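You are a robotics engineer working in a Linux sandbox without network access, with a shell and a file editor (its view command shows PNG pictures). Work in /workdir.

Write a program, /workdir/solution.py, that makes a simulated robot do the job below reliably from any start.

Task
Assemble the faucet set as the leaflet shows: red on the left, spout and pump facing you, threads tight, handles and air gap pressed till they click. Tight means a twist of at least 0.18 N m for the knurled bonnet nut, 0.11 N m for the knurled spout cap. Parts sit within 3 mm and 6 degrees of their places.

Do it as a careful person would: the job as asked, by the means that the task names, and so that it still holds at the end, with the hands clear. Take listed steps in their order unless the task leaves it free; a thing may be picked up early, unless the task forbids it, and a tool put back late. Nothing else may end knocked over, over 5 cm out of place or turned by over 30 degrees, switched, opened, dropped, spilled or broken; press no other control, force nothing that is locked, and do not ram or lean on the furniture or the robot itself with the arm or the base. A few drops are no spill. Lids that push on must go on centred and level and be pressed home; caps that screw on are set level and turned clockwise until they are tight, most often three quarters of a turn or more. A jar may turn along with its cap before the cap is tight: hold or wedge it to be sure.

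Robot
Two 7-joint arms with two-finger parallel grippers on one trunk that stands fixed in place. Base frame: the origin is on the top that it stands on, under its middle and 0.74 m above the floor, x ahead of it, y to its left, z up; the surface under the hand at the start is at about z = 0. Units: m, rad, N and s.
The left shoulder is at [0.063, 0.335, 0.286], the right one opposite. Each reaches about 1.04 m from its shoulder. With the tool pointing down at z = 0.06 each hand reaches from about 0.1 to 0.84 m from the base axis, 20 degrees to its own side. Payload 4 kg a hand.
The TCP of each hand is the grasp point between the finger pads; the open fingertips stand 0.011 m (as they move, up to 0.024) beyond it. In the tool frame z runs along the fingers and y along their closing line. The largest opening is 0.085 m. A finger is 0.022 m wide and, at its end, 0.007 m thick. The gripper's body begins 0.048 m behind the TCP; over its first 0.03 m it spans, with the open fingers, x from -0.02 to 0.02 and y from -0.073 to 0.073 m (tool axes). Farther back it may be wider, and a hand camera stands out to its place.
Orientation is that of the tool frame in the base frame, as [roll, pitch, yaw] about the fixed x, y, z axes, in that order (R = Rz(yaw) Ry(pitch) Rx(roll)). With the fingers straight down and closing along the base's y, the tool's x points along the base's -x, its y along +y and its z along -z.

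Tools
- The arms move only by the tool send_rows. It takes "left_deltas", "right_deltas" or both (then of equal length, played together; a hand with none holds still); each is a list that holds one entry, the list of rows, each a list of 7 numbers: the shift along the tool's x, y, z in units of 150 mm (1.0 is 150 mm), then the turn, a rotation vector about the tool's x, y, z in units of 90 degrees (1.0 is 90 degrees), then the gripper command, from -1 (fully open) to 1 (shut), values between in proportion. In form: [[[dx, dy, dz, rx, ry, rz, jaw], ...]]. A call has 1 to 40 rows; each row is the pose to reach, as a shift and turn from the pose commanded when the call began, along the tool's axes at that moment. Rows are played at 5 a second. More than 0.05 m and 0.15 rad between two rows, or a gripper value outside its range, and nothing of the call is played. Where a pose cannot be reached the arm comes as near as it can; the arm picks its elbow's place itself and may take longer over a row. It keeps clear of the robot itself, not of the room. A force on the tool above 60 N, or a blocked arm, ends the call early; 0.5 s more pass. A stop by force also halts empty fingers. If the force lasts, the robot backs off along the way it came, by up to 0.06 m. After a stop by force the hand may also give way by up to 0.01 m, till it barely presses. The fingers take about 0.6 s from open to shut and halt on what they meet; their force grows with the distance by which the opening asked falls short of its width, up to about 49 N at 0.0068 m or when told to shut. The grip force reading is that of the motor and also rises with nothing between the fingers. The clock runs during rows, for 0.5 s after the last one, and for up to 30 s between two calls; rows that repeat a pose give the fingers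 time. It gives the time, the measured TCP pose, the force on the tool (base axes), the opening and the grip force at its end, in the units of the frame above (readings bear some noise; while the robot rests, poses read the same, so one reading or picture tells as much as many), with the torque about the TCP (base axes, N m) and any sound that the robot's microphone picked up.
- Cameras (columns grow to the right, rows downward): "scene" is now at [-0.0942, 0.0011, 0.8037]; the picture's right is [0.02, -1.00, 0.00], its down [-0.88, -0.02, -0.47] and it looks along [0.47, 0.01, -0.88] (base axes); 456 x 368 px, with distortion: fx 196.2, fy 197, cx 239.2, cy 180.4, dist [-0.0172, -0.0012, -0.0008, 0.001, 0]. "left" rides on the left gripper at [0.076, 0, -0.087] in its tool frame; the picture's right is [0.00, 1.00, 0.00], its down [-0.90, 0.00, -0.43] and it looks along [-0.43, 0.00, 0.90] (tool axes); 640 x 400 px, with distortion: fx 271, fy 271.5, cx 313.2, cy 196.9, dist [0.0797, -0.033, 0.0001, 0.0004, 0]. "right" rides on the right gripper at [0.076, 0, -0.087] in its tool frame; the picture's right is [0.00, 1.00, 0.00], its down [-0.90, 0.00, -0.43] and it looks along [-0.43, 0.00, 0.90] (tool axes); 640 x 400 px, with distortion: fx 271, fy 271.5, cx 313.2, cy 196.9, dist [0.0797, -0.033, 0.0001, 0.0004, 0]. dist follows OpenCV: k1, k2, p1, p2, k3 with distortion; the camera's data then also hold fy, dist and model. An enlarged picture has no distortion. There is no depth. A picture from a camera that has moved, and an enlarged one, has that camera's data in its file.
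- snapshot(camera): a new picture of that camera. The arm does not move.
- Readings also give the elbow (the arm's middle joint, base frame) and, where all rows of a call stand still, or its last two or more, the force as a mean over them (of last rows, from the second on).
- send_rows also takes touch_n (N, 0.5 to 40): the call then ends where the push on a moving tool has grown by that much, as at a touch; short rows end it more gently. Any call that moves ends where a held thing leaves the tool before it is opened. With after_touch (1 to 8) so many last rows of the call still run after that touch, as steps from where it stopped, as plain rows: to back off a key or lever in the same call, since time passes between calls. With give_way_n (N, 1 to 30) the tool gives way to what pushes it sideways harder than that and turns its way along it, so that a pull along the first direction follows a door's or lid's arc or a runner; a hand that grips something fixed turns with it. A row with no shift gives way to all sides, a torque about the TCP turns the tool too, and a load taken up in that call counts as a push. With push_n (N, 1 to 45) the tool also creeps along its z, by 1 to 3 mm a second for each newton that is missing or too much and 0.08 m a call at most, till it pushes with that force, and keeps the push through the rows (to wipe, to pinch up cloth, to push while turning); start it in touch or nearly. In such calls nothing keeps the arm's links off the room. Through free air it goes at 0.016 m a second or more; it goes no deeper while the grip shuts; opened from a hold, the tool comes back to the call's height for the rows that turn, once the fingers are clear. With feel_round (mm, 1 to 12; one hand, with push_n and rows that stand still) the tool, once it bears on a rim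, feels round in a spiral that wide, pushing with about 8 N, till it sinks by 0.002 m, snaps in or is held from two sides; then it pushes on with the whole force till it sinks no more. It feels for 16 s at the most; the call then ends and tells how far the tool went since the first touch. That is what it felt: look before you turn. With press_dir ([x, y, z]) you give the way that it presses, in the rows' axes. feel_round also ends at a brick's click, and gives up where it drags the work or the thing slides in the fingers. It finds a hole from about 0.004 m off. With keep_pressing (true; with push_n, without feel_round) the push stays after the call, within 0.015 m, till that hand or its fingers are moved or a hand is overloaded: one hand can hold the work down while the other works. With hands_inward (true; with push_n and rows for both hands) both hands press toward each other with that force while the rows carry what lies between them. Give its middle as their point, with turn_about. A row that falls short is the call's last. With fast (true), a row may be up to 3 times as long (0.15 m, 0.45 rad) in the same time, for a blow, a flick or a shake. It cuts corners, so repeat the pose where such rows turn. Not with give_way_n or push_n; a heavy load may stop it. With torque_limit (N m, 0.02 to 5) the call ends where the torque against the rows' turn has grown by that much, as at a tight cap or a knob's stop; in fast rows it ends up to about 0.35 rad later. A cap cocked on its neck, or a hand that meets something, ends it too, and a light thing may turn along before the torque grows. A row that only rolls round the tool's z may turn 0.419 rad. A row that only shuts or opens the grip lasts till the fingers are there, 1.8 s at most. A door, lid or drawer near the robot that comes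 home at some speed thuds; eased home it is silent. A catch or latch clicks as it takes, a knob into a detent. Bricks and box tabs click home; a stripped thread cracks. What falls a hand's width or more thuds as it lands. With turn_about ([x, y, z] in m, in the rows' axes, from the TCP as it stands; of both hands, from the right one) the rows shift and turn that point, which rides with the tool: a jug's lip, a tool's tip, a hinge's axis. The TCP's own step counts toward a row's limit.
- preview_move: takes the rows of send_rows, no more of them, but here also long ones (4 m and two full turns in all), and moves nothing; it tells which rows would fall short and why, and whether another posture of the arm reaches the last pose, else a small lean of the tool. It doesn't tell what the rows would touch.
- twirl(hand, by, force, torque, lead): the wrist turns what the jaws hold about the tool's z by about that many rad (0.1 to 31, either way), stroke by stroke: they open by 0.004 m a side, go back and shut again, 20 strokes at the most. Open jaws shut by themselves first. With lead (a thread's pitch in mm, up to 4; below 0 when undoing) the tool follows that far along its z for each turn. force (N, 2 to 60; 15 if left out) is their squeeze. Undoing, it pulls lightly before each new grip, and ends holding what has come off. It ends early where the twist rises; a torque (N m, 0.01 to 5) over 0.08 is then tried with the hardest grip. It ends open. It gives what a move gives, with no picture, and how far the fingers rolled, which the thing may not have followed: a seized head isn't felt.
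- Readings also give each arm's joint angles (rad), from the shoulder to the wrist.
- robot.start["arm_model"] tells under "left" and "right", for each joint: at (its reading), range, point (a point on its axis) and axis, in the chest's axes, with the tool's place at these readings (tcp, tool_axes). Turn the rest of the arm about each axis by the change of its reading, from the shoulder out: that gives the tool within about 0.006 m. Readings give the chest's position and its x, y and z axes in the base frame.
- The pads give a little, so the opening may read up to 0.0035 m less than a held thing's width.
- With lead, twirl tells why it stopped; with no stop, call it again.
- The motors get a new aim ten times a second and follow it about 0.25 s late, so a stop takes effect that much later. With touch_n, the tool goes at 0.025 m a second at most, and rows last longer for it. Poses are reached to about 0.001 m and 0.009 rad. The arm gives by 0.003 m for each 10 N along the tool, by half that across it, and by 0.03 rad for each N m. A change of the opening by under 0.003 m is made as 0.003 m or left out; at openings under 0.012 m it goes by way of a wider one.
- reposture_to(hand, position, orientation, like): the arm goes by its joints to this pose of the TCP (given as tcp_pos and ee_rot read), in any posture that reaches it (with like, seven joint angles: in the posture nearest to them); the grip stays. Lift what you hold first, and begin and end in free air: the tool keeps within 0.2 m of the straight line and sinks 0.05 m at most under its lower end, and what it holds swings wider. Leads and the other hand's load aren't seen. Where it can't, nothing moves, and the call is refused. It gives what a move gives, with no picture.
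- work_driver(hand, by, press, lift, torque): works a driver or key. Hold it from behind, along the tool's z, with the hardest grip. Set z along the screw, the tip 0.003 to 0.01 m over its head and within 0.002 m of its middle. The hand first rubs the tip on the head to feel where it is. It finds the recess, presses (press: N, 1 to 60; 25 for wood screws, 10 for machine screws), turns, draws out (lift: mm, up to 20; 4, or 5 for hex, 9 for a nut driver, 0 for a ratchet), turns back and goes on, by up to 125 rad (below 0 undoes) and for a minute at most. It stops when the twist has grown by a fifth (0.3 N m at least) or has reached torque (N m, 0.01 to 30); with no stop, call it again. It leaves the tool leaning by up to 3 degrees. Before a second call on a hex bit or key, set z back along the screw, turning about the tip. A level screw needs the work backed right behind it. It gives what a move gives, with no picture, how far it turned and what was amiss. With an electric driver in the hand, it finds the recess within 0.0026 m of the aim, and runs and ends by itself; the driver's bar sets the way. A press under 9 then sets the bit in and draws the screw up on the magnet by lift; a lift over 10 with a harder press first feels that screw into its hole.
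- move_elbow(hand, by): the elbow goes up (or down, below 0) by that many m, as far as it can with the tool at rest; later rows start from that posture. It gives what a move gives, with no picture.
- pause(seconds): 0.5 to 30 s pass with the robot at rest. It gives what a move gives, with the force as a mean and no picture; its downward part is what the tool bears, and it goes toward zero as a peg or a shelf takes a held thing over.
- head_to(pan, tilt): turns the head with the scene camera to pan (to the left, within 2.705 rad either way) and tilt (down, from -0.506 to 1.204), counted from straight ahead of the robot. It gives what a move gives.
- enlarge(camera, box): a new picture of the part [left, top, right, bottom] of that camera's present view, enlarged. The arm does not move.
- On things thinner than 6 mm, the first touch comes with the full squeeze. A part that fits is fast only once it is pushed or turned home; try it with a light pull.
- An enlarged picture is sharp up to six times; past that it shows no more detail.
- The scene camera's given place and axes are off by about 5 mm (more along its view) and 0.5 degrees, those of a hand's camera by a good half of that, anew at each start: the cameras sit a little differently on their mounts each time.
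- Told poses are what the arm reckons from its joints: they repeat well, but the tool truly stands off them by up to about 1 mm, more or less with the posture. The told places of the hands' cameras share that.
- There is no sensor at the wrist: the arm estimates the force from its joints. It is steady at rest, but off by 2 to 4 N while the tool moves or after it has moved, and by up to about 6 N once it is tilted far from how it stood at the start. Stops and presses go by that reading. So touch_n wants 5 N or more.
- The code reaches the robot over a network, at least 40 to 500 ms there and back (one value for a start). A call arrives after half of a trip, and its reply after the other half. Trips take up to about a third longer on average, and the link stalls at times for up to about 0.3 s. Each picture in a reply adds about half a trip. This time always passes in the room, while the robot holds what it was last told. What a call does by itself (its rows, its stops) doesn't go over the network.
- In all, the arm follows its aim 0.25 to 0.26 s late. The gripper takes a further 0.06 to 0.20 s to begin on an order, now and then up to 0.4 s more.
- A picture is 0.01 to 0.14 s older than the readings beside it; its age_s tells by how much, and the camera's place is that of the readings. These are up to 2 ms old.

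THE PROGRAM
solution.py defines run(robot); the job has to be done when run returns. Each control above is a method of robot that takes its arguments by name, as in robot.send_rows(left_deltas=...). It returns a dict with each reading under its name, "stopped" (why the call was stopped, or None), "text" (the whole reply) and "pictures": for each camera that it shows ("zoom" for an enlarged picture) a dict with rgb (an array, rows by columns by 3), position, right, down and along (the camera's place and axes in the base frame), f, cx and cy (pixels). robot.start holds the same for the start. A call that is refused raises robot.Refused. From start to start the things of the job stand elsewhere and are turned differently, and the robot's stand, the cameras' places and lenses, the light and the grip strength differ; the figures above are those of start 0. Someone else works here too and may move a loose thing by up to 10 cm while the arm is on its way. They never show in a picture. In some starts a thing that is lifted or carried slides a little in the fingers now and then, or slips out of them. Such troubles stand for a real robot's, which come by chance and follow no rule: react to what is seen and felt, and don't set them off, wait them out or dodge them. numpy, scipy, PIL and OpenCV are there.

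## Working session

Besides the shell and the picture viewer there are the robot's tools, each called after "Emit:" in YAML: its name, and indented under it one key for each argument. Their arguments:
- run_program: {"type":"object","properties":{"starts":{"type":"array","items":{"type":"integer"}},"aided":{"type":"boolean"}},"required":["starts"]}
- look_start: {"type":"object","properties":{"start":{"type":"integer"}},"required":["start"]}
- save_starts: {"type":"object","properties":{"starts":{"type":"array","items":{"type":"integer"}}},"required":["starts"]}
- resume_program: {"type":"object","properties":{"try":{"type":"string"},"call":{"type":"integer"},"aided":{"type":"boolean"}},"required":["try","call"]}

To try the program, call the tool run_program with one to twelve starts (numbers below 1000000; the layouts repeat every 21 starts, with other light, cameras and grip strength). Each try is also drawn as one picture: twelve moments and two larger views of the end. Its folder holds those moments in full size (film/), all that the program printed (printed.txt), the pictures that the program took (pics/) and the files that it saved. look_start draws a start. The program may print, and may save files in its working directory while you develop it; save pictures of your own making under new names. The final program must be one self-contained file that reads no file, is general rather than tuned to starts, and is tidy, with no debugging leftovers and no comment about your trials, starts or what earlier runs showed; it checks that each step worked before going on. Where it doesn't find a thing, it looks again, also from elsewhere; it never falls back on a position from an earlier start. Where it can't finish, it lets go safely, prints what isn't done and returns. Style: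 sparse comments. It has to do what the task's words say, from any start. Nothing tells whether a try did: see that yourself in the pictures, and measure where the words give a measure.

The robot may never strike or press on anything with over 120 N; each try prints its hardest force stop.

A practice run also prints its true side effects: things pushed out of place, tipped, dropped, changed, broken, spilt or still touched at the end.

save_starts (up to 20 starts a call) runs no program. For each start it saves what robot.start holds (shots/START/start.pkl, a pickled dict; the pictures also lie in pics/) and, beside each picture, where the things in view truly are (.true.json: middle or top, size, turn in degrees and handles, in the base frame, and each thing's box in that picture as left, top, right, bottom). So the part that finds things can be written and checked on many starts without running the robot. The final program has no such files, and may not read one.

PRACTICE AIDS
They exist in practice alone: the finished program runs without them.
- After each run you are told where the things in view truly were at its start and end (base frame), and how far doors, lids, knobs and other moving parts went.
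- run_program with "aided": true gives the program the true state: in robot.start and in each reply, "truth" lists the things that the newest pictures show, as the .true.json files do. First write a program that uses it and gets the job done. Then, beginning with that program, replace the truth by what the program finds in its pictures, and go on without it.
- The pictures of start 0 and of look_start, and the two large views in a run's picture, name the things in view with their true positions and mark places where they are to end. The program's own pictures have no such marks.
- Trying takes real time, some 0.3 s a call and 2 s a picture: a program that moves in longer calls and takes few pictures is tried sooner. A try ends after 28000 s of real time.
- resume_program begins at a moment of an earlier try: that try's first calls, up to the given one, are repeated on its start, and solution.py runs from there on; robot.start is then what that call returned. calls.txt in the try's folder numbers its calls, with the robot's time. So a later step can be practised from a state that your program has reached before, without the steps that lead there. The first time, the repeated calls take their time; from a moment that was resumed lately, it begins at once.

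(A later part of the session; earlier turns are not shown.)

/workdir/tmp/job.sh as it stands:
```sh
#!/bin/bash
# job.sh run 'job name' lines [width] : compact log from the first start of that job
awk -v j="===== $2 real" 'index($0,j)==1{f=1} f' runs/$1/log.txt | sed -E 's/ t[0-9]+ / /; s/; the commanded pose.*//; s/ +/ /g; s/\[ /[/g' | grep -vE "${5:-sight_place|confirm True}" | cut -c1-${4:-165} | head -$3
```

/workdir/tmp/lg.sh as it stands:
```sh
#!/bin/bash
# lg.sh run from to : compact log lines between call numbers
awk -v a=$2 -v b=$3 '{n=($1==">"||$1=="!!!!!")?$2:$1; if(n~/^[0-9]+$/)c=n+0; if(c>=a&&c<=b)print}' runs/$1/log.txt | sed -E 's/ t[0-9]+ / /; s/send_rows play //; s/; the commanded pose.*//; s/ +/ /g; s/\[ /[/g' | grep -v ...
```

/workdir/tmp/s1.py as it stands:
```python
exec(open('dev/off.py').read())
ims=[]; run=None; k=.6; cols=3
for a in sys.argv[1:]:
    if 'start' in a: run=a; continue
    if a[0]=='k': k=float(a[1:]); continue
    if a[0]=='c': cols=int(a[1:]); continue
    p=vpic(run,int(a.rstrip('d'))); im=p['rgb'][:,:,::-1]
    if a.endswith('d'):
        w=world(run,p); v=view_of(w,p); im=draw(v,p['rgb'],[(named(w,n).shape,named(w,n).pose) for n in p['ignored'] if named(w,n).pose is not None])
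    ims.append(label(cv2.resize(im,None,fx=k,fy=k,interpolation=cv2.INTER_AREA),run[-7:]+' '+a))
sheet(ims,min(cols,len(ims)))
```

```bash
cd /workdir && tmp/job.sh 023_start115 'soap pump' 400 175 'sight_place|preview|reposture' | head -48; echo; tmp/job.sh 023_start116 'spout cap' 400 230 'sight_place|confirm True' | head -24
```

```text
===== soap pump real 1749
665 confirm True like 0.80 0.97 1.00 w6.9 #0 err[-0.3 0.9 0.1] lean 90/90
669 confirm True like 0.83 0.94 1.00 w7.0 #0 err[-0.6 1.1 0.2] lean 90/90
669 approach left w0 open 0 tilt 45 cost 3.5 0.9 seats False at [571.2 494.1 29.4] slide [-52.5 0. 0. ]
671 reach_in miss [-0.3 -0.2 -0.4]
679 confirm True like 0.91 1.00 1.00 w9.3 #3 / 0.22 0.24 1.00 w-1.4 #0 / 0.44 0.57 1.00 w1.3 #0 err[-0.9 -0.3 -0.7] lean 88/90
684 confirm True like 0.85 1.00 1.00 w8.1 #0 / 0.24 0.31 1.00 w-1.1 #0 / 0.84 1.00 1.00 w8.1 #0 err[-0.6 -0.5 0. ] lean 90/90
690 confirm True like 0.76 0.94 1.00 w6.8 #0 / 0.25 0.58 0.99 w-1.4 #0 / 0.76 0.94 1.00 w6.8 #0 err[-0.4 1.7 0. ] lean 90/90
694 confirm True like 0.75 0.98 1.00 w7.1 #0 / 0.28 0.55 1.00 w-0.8 #0 / 0.75 0.98 1.00 w7.2 #0 err[-0.7 1.4 -0.2] lean 90/90
694 approach left w0 open 0 tilt 30 cost -1.0 0.4 seats False at [388. 599.8 34. ] slide [16.3 -39.3 0. ]
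696 reach_in miss [-0.4 0.2 0.1]
705 confirm True like 0.35 0.23 1.00 w-0.1 #3 / 0.19 0.20 1.00 w-1.5 #0 / 0.68 0.83 1.00 w5.7 #0 err[3.6 -60.4 0.1] lean 90/90
711 confirm True like 0.71 0.85 1.00 w5.7 #0 / 0.29 0.26 1.00 w-0.8 #0 / 0.71 0.85 1.00 w5.7 #0 err[4.6 -59.9 0. ] lean 90/90
715 confirm True like 0.70 0.85 1.00 w6.3 #0 / 0.28 0.25 1.00 w-1.0 #0 / 0.70 0.85 1.00 w6.3 #0 err[4.9 -59.9 0. ] lean 90/90
715 approach left w7 open 21 tilt 7 cost 11.3 0.0 seats False at [417.8 466.8 29.3] slide [0. 0. 0.]
717 reach_in miss [-0.5 0.1 0. ]
!!!!! 718 soap pump the fingers did not get it
===== soap pump real 1896
726 confirm True like 0.68 0.82 1.00 w5.6 #0 / 0.20 0.27 1.00 w-1.6 #0 / 0.68 0.82 1.00 w5.6 #0 err[3.1 -59.4 0. ] lean 90/90
730 confirm True like 0.57 0.69 0.63 w3.7 #0 / 0.14 0.04 0.41 w-1.1 #0 / 0.57 0.69 0.63 w3.7 #0 err[3.1 -59.5 0. ] lean 90/90
730 approach left w7 open 21 tilt 7 cost 11.7 0.3 seats False at [415.6 473. 32.1] slide [0. 0. 0.]
732 reach_in miss [-0.2 0.5 -0. ]
!!!!! 733 soap pump the fingers did not get it
===== soap pump real 1927
739 confirm True like 0.69 0.82 1.00 w6.5 #0 / 0.25 0.28 1.00 w-0.9 #0 / 0.69 0.81 1.00 w6.5 #0 err[3.3 -59.4 0.1] lean 90/90
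743 confirm True like 0.70 0.80 0.89 w6.0 #0 / 0.31 0.22 0.69 w-0.6 #0 / 0.71 0.80 0.89 w6.1 #0 err[3.6 -59.5 -0.2] lean 90/90
743 approach left w7 open 21 tilt 22 cost 14.9 0.4 seats False at [417.1 460.5 30.4] slide [0. 0. 0.]
745 reach_in miss [0.3 0.7 -0.1]
!!!!! 746 soap pump the fingers did not get it
===== soap pump real 1953
753 confirm True like 0.72 0.85 1.00 w5.7 #0 / 0.26 0.26 1.00 w-1.0 #0 / 0.72 0.85 1.00 w5.7 #0 err[4.6 -59.9 -0. ] lean 90/90
757 confirm True like 0.73 0.85 1.00 w6.8 #0 / 0.26 0.26 1.00 w-1.2 #0 / 0.73 0.85 1.00 w6.8 #0 err[4.5 -60.2 -0. ] lean 90/90
757 approach left w7 open 21 tilt 7 cost 15.3 4.0 seats False at [417.4 466.6 29.3] slide [0. 0. 0.]
759 reach_in miss [-0.7 0.3 0.1]
!!!!! 760 soap pump the fingers did not get it
===== soap pump real 1985
768 confirm True like 0.64 0.85 1.00 w4.4 #0 / 0.26 0.26 1.00 w-1.1 #0 / 0.84 0.99 1.00 w7.9 #0 err[-0.8 0. 0. ] lean 90/90
773 confirm True like 0.83 0.99 1.00 w7.8 #0 / 0.28 0.33 1.00 w-0.9 #0 / 0.83 0.99 1.00 w7.9 #0 err[-0.8 -0.1 0. ] lean 90/90
777 confirm True like 0.91 0.99 0.90 w8.8 #0 / 0.37 0.38 0.88 w-0.2 #0 / 0.91 0.99 0.90 w8.9 #0 err[-0.3 0.1 0.1] lean 90/90
777 approach left w26 open 40 tilt 30 cost 6.8 3.5 seats True at [422.7 501.4 31.1] slide [0. 0. 0.]
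779 reach_in miss [-0.2 0. -0.1]
783 load w25.5 moved [0. 0.6 0.3] [-0.1 -0.6 -0.1] like 0.88 0.99 0.73 w6.4 #0 err[-0.3 0.1 -0.8] lean 89/90
787 load w25.5 moved [0.3 0.5 -0. ] [-0.4 -0.6 0.1] like 0.93 0.87 0.73 w7.3 #1 err[0.9 -0.7 -0.7] lean 0/1
791 load w25.5 moved [0. 0. 0.] [0. 0. 0.] like 0.91 0.83 0.73 w7.1 #0 err[1.5 -0.5 -0.9] lean 0/1
795 load w25.5 moved [0. 0. 0.] [0. 0. 0.] like 0.91 0.83 0.73 w7.1 #0 err[0.9 -0.2 -0.7] lean 0/1
 feel went [-0.6 1.1 -66.8] tip 109.0 foot 39.9 F [1.8 0.5 0.8] [8. -9. -22.]
 > 798 send_rows play line stopped in row 9 (left hand): touch
 feel went [-0.2 0. -9.7] tip 99.3 foot 30.2 F [3.6 0.2 1.4] [17. 8. -51.]

===== spout cap real 923
335 approach right w36 open 50 tilt 0 cost 0.3 0.0 seats True at [613.2 -348.1 25.3] slide [0. 0. 0.]
337 reach_in miss [0.1 -0.4 -0.2]
341 load w36.7 moved [-0.2 2.4 -0.2] [-0.9 -0.7 -0. ] like 0.99 0.95 0.96 w5.5 #2 / 1.00 0.95 0.96 w5.6 #0 err[-0.8 -2.3 0.7] lean 1/0
 > 344 send_rows play line heard: thud | stopped in row 7 (right hand): the held thing left the tool
!!!!! 344 spout cap it slipped out of the fingers
===== spout cap real 947
356 seek spout cap [754.4 -389.2 23.9] 
371 approach right w36 open 50 tilt 15 cost 43.2 1.2 seats False at [749.3 -391.8 33.2] slide [0. 0. 0.]
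373 reach_in miss [0.3 0.3 -0.5]
377 load w35.7 moved [0.2 0.2 0.1] [-0. 0.4 0. ] like 0.93 0.54 0.97 w5.6 #0 err[-2. 0.1 0.2] lean 179/180
 > 379 preview_move carry lay_down right hand would fall short: row 29, 30, 31, 32, 33 (row 29: the arm would meet the robot's body; short by 0.022 m and 0.646 rad; another posture of the arm reaches the l
 > 380 preview_move carry lay_down right hand would fall short: row 26, 27, 28, 29, 30 (row 26: the arm would meet the robot's body; short by 0.075 m and 0.855 rad; another posture of the arm reaches the l
 > 381 preview_move carry lay_down right hand would fall short: row 25, 26, 27, 28, 29, 30 (row 25: the arm would meet the robot's body; short by 0.048 m and 0.925 rad; another posture of the arm reaches t
 > 382 preview_move carry lay_down right hand would fall short: row 21, 22, 23, 24, 25, 26, 27, 28, 29 (row 21: the arm would meet the robot's body; short by 0.006 m and 0.785 rad; another posture of the a
 > 385 preview_move carry lay_down right hand would fall short: row 30, 31, 32, 33, 34 (row 30: the arm would meet the robot's body; short by 0.023 m and 0.733 rad; another posture of the arm reaches the l
 > 386 preview_move carry lay_down right hand would fall short: row 27, 28, 29, 30, 31, 32 (row 27: the arm would meet the robot's body; short by 0.017 m and 0.593 rad; another posture of the arm reaches t
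 > 387 preview_move carry lay_down right hand would fall short: row 27, 28, 29, 30, 31, 32 (row 27: the arm would meet the robot's body; short by 0.011 m and 0.314 rad; another posture of the arm reaches t
 > 388 preview_move carry lay_down right hand would fall short: row 26, 27, 28, 29, 30, 31 (row 26: the arm would meet the robot's body; short by 0.047 m and 0.89 rad; another posture of the arm reaches th
 > 389 preview_move carry lay_down right hand would fall short: row 22, 23, 24, 25, 26, 27, 28, 29, 30, 31 (row 22: the arm would meet the robot's body; short by 0.025 m and 0.314 rad; another posture of t
 > 392 preview_move carry lay_down right hand would fall short: row 32, 33, 34, 35, 36 (row 32: the arm would meet the robot's body; short by 0.023 m and 0.646 rad; another posture of the arm reaches the l
 > 393 preview_move carry lay_down right hand would fall short: row 28, 29, 30, 31, 32, 33 (row 28: the arm would meet the robot's body; short by 0.048 m and 0.925 rad; another posture of the arm reaches t
 > 394 preview_move carry lay_down right hand would fall short: row 28, 29, 30, 31, 32, 33 (row 28: the arm would meet the robot's body; short by 0.026 m and 0.768 rad; another posture of the arm reaches t
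 > 395 preview_move carry lay_down right hand would fall short: row 27, 28, 29, 30, 31, 32, 33 (row 27: the arm would meet the robot's body; short by 0.006 m and 0.07 rad; another posture of the arm reache
```

```bash
cd /workdir && tmp/job.sh 023_start107 'air gap cover' 600 175 'sight_place|preview|reposture|confirm True|reach_in' | head -64; for s in 107 112; do tmp/job.sh 023_start$s 'deck plate' 600 175 'sight_place|preview|reposture|confirm True|reach_in' | head -12; done
```

```text
===== air gap cover real 1418
557 approach right w43 open 57 tilt 30 cost 3.5 0.5 seats True at [199.6 -337.5 44.9] slide [0. 0. 0.]
563 load w42.5 moved [-0.1 -2.4 0. ] [-0.1 0.3 1. ] like 0.99 0.98 0.97 w8.8 #2 / 0.99 0.99 0.97 w8.9 #0 err[-0.5 3.2 -0.2] lean 1/1
 > 566 send_rows play line stopped in row 5 (right hand): the held thing left the tool
!!!!! 566 air gap cover it slipped out of the fingers
===== air gap cover real 1449
592 seek air gap cover [691.8 430.3 0.1] err[395.8 731.3 2.1] lean 0/89
596 confirm False like 0.40 0.05 1.00 w-0.0 #0 / 0.33 0.34 1.00 w-0.8 #0 / 0.54 0.03 1.00 w0.7 #0 err[395.8 731.3 2.1] lean 0/89
619 seek air gap cover [281.6 -284.9 21.5] err[0.9 -1.1 0.5] lean 90/89
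623 confirm False like 0.89 0.95 0.52 w3.5 #0 / 0.29 0.76 0.51 w-0.9 #0 / 0.91 0.94 0.52 w3.6 #0 err[0.9 -1.1 0.5] lean 90/89
720 seek air gap cover [308.5 -312.5 21.5] err[-2.2 6.2 0.5] lean 90/89
733 approach left w46 open 60 tilt 15 cost 15.7 19.3 seats False at [293.8 -303. 38.7] slide [-35. 0. 0.]
 > 738 send_rows play line stopped in row 3 (left hand): touch
!!!!! 740 air gap cover it is caught under the deck
===== air gap cover real 1832
750 approach left w46 open 60 tilt 15 cost 23.1 23.1 seats False at [294.1 -303.5 38.8] slide [-32.3 13.4 0. ]
 > 755 send_rows play line stopped in row 3 (left hand): touch
!!!!! 757 air gap cover it is caught under the deck
===== air gap cover real 1872
764 confirm False like 0.92 0.93 0.44 w3.7 #0 / 0.51 0.69 0.39 w0.4 #0 / 0.93 0.81 0.23 w3.1 #0 err[1.8 -2.3 1.9] lean 90/90
866 seek air gap cover [424.8 -291.7 105.5] err[105.8 8.9 84.5] lean 90/90
870 confirm False like 0.74 0.88 0.72 w2.6 #3 / 0.73 0.94 0.80 w2.8 #0 / 0.76 0.93 0.80 w3.0 #0 err[105.8 8.9 84.5] lean 90/90
911 seek air gap cover [309.8 -322.1 21.5] err[0.9 -2. 0.5] lean 90/90
924 approach left w46 open 60 tilt 15 cost 33.5 30.8 seats False at [293.6 -303.9 38.7] slide [-35. 0. 0.]
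 > 929 send_rows play line stopped in row 3 (left hand): touch
!!!!! 931 air gap cover it is caught under the deck
===== air gap cover real 2255
938 confirm False like 0.92 0.66 0.37 w3.0 #3 / 0.50 0.84 0.45 w0.1 #0 / 0.87 0.66 0.37 w3.2 #0 err[4.5 -6. 3.8] lean 90/90
971 seek air gap cover [305. -318.2 21.4] err[0.7 -1.5 0.4] lean 90/90
!!!!! 1006 air gap cover there is no way to take it
===== air gap cover real 2458
1041 seek air gap cover [305. -318.5 21.3] err[0.7 -1.7 0.3] lean 90/90
1080 approach left w0 open 0 tilt 30 cost 17.5 10.2 seats False at [285.3 -243.4 34.1] slide [-0. -81. 0.]
1094 confirm False like 0.33 0.62 0.99 w-0.7 #0 / 0.42 0.60 1.00 w0.5 #0 / 0.54 0.49 1.00 w1.9 #0 err[12.4 -14.8 0.8] lean 90/90
1117 seek air gap cover [281.6 -371. 21.4] err[2.9 9.8 0.4] lean 90/90
1144 approach left w43 open 57 tilt 15 cost 20.8 12.4 seats False at [277.5 -365.9 35.3] slide [0. 0. 0.]
1150 load w42.8 moved [0.4 -0. 0.5] [0. 0.3 -0.3] like 0.99 1.00 1.00 w9.2 #0 err[1.3 -0.1 0.3] lean 90/90
1154 load w42.8 moved [-0.9 1. -1.5] [-0.4 -0.2 -0.3] like 0.92 1.00 0.99 w8.3 #1 err[0.3 -0.6 -0.3] lean 90/90
 > 1155 send_rows play line stopped in row 24 (left hand): touch
1157 lay_down 
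1168 approach right w43 open 57 tilt 45 cost 4.7 0.9 seats True at [180.9 55.2 35.5] slide [0. 0. 0.]
1174 load w42.8 moved [-0.5 -1.5 -0.4] [0.1 -0.2 -0.4] like 0.97 0.97 0.99 w9.0 #0 err[-1.1 1.2 1. ] lean 90/90
1180 load w42.8 moved [-1.2 2.3 1. ] [-0.4 0.3 0.7] like 1.00 1.00 0.98 w9.5 #2 / 1.00 1.00 0.98 w9.5 #0 err[1.7 -0.4 -1.6] lean 0/0
1184 load w42.8 moved [-0. 0. 0.] [0. 0. 0.] like 0.99 1.00 0.98 w9.7 #0 err[1.5 -0.4 -1.2] lean 0/0
 > 1186 send_rows play line stopped in row 19 (right hand): touch
 feel went [-0.6 -0.8 -41.7] tip 111.1 foot 88.1 F [0. 0.5 1.2] [-21. 3. 2.]
 push went [0.2 0. -0.2] tip 110.9 foot 87.9 F [-2.4 -0.4 10. ] [-23. 1. 2.]
1188 load w42.8 moved [-0. 0. 0.] [0. 0. 0.] like 1.00 1.00 0.98 w9.8 #0 err[1. -0.1 -1.1] lean 0/0
1188 sink True tilt 45 off [-0.8 -0.2 -0. ] F [-2.4 -0.4 10. ] TRUE [1. -178. 112.] yaw 64.0 tilt 0 z [0.089, 0.135]
1191 inspect True like 0.98 1.00 1.00 w9.9 #0 off [1.5 -0.8 -0.8] lean 0.2 yaw -150.0 TRUE [0. -178. 112.] yaw 64.0 tilt 0 z [0.089, 0.135]
 > 1198 send_rows play line stopped in row 16 (right hand): touch
 feel went [1.2 -0.1 -39.1] tip 134.7 F [0.2 1.5 2.3] [-29. -2. -8.]
 > 1199 send_rows play push heard: snap
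 push went [-0.2 -0.1 -1.3] tip 133.4 F [-6.4 -0.4 29.6] [-32. 7. -3.]
===== soap pump real 2929
1213 approach left w0 open 0 tilt 45 cost 31.5 16.4 seats False at [407.1 308.9 33.5] slide [30.9 12.8 0. ]
1233 approach left w0 open 0 tilt 27 cost 12.1 0.9 seats False at [416.6 305.6 38. ] slide [30.9 12.8 0. ]
1253 approach left w0 open 0 tilt 27 cost 18.3 0.9 seats False at [418.3 306.5 38.4] slide [26.3 10.9 0. ]
1282 approach right w0 open 0 tilt 30 cost 26.4 7.7 seats False at [401.1 297.8 34.5] slide [47.1 19.5 0. ]
1305 approach left w0 open 0 tilt 32 cost -0.6 0.2 seats False at [587.2 309.4 37.4] slide [-38.1 15.8 0. ]
!!!!! 1310 soap pump it cannot be taken in a way that fits
===== soap pump real 3173
1316 confirm False like 0.40 0.22 1.00 w0.0 #3 / 0.34 0.17 1.00 w-0.7 #0 / 0.34 0.29 0.94 w-0.3 #0 err[-29.1 14.8 -0.4] lean 90/90
1322 seek soap pump [436.1 284. 12.9] err[3.1 -1.3 0. ] lean 90/90
===== deck plate real 383
136 approach right w56 open 70 tilt 15 cost 1.8 0.8 seats True at [217. -58.1 25.2] slide [0. 0. 0.]
142 load w56.3 moved [19.8 -0.1 23.6] [0. 41. 0.1] like 0.49 0.28 1.00 w0.5 #5 / 0.50 0.30 1.00 w0.5 #0 err[1.4 11.5 12.7] lean 41/0
!!!!! 142 deck plate it cannot be put there as it sits in the fingers
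 > 143 send_rows play line stopped in row 1 (right hand): the held thing left the tool
===== deck plate real 410
178 seek deck plate [222.6 -103.4 0. ] err[1.6 -3.4 0. ] lean 0/0
186 approach right w56 open 70 tilt 15 cost 1.4 0.4 seats True at [212. -51.6 25.4] slide [0. 0. 0.]
192 load w56.0 moved [-0.5 -1.3 0.6] [0. -0.6 0.1] like 0.80 1.00 0.65 w9.4 #0 err[1.2 3.6 -0.3] lean 1/0
196 load w56.0 moved [0. 0. -0.] [0. 0. 0.] like 0.77 1.00 0.65 w8.5 #0 err[1.4 3.4 -0.8] lean 0/1
200 load w56.0 moved [0. 0. -0.] [0. 0. 0.] like 0.80 1.00 0.65 w8.5 #0 err[2.3 2.8 -0.5] lean 0/1
 feel went [-1.6 0.6 -98.7] tip 91.1 foot 85.8 F [2.2 1.1 -0.5] [-10. 32. -6.]
===== deck plate real 377
141 approach left w56 open 70 tilt 0 cost 11.0 7.7 seats False at [176.9 -210.9 22.4] slide [0. 0. 0.]
147 load w56.0 moved [-0.9 1.1 -0.2] [-0. -0.2 0. ] like 0.86 0.99 0.49 w9.0 #0 err[0.5 -0.6 -0.2] lean 0/0
152 load w56.0 moved [0.9 -1.8 0.6] [0.7 -0.5 -0.4] like 0.89 0.95 0.50 w8.9 #2 / 0.89 0.95 0.50 w8.9 #0 err[0.1 -1.2 -1. ] lean 1/0
 > 153 send_rows play line stopped in row 23 (left hand): touch
155 lay_down 
187 approach left w56 open 70 tilt 0 cost 2.1 0.0 seats True at [672.8 323.9 23.2] slide [0. 0. 0.]
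193 load w56.0 moved [-1.8 -0.3 -0.1] [0. -1. 0.1] like 0.66 0.85 0.66 w6.1 #0 err[-20.6 -21.7 0.5] lean 1/0
197 load w56.0 moved [-0. -0. 0.] [0. 0. 0.] like 0.64 0.98 0.65 w6.2 #0 err[-0. -30.7 0.7] lean 0/1
201 load w56.0 moved [-0. -0. 0.] [0. 0. 0.] like 0.64 0.95 0.65 w6.3 #0 err[0.5 -30.3 0.9] lean 0/1
 > 203 send_rows play line stopped in row 12 (left hand): touch
 feel went [-1.4 -0.5 -21. ] tip 166.4 foot 164.4 F [-1.4 -3.1 -2.4] [43. -22. -9.]
```

```bash
cd /workdir && tmp/lg.sh 023_start112 153 262 'sight_place|preview|reposture|reach_in' 170 | head -36; python3 tmp/s1.py k0.6 c4 023_start107 729 733 764 | tail -1; cp tmp/a.png tmp/b.png;  python3 tmp/s1.py k0.6 c3 023_start112 183d 187d 193d; python3 -c "
import cv2,numpy as np
a,b=cv2.imread('tmp/b.png'),cv2.imread('tmp/a.png'); w=min(a.shape[1],b.shape[1]); cv2.imwrite('tmp/a.png',np.vstack([a[:,:w],b[:,:w]]))"
```

```text
 > 153 line stopped in row 23 (left hand): touch
155 lay_down 
160 confirm True like 0.77 0.99 1.00 w9.0 #0 / 0.13 0.29 0.97 w-2.0 #0 / 0.78 0.99 1.00 w9.2 #0 err[1.9 -0.1 -0.1] lean 0/0
164 confirm True like 0.63 0.91 0.96 w5.8 #3 / 0.08 0.30 0.78 w-2.7 #0 / 0.28 0.58 1.00 w-0.7 #0 err[-21.9 -10.4 -3. ] lean 7/0
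168 confirm True like 0.58 0.82 0.99 w5.5 #3 / 0.17 0.33 1.00 w-2.4 #0 / 0.23 0.43 0.93 w-1.8 #0 err[-20.4 -24. -3.3] lean 5/0
173 confirm True like 0.54 0.80 1.00 w5.2 #0 / 0.11 0.34 0.94 w-2.6 #0 / 0.54 0.79 1.00 w5.2 #0 err[-20.1 -24. 0.1] lean 0/0
178 confirm True like 0.60 0.84 1.00 w5.4 #0 / 0.13 0.31 0.99 w-2.0 #0 / 0.61 0.84 1.00 w5.6 #0 err[-19.9 -23.4 -0.1] lean 0/0
183 confirm True like 0.64 0.86 0.81 w5.6 #0 / 0.10 0.44 0.88 w-2.6 #0 / 0.66 0.87 0.79 w6.2 #0 err[-22.1 -24.1 -0.1] lean 0/0
187 confirm True like 0.71 0.87 0.74 w6.5 #0 / 0.09 0.44 0.74 w-2.5 #0 / 0.70 0.87 0.74 w6.4 #0 err[-21.4 -23.3 0.1] lean 0/0
187 approach left w56 open 70 tilt 0 cost 2.1 0.0 seats True at [672.8 323.9 23.2] slide [0. 0. 0.]
193 load w56.0 moved [-1.8 -0.3 -0.1] [0. -1. 0.1] like 0.66 0.85 0.66 w6.1 #0 err[-20.6 -21.7 0.5] lean 1/0
197 load w56.0 moved [-0. -0. 0.] [0. 0. 0.] like 0.64 0.98 0.65 w6.2 #0 err[-0. -30.7 0.7] lean 0/1
201 load w56.0 moved [-0. -0. 0.] [0. 0. 0.] like 0.64 0.95 0.65 w6.3 #0 err[0.5 -30.3 0.9] lean 0/1
 > 203 line stopped in row 12 (left hand): touch
 feel went [-1.4 -0.5 -21. ] tip 166.4 foot 164.4 F [-1.4 -3.1 -2.4] [43. -22. -9.]
 push went [0.7 -0.6 -0.9] tip 165.5 foot 164.1 F [-2.6 -1.7 7.8] [1. -25. -14.]
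205 load w56.0 moved [-0. -0. 0.] [0. 0. 0.] like 0.65 0.95 0.65 w5.0 #0 err[0.5 -30.8 1.1] lean 1/2
210 peck True
 > 211 line stopped in row 5 (left hand): touch
 feel went [-0.2 -0.9 -6.2] tip 158.3 foot 156.5 F [-0.7 -2. -1. ] [36. -2. 4.]
 push went [0.2 0. -0.2] tip 158.1 foot 156.5 F [-4. -2.2 7.2] [19. -9. -11.]
213 load w56.0 moved [-3.1 0.1 -9.2] [0.1 9.3 -1. ] like 0.66 0.93 0.63 w5.4 #3 / 0.65 0.93 0.63 w5.4 #0 err[-0.3 -28.7 7.7] lean 10/12
214 load w56.0 moved [-0. -0. 0.] [0. 0. 0.] like 0.65 0.93 0.66 w5.3 #0 err[-0.3 -28.7 7.7] lean 10/12
216 load w56.0 moved [-5.5 -0.4 0.3] [0.5 1.3 0.6] like 0.70 0.93 0.67 w6.8 #2 / 0.70 0.94 0.69 w6.9 #0 err[1. -22.8 6.5] lean 11/12
216 sink False tilt 1 off [2.1 4.6 104.7] F [0.3 -2.3 -2.2] TRUE [1. 30. 204.] yaw 90.0 tilt 12 z [0.168, 0.24]
!!!!! 216 deck plate it cannot be put there as it sits in the fingers
220 load w56.0 moved [-5.1 1.5 0.1] [-0. 0.8 -0. ] like 0.76 0.95 0.69 w7.8 #2 / 0.76 0.95 0.69 w7.7 #0 err[14.4 11.8 3.5] lean 2/2
224 load w56.0 moved [0. -0. 0.] [0. 0. 0.] like 0.75 0.95 0.70 w8.1 #0 err[13.8 12.5 3.1] lean 1/1
 > 225 line stopped in row 24 (left hand): touch
227 lay_down 
===== deck plate real 627
231 confirm True like 0.82 1.00 1.00 w9.4 #3 / 0.09 0.33 0.99 w-2.8 #0 / 0.82 1.00 1.00 w9.5 #0 err[1.7 -0.9 -3.1] lean 4/0
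236 confirm True like 0.81 1.00 0.97 w9.9 #0 / 0.17 0.26 0.97 w-1.6 #0 / 0.83 1.00 0.97 w10.3 #0 err[2.8 -0.5 0.1] lean 0/0
241 confirm True like 0.75 0.99 1.00 w8.6 #0 / 0.12 0.31 0.95 w-2.2 #0 / 0.75 0.99 1.00 w8.6 #0 err[2.1 -1. -0.1] lean 0/0
245 confirm True like 0.77 0.99 0.98 w8.8 #0 / 0.10 0.36 0.80 w-2.3 #0 / 0.74 0.99 0.98 w8.4 #0 err[1.5 -0.8 -0. ] lean 0/0
245 approach left w56 open 70 tilt 0 cost 0.9 0.0 seats True at [630.3 352.1 23.1] slide [0. 0. 0.]
```

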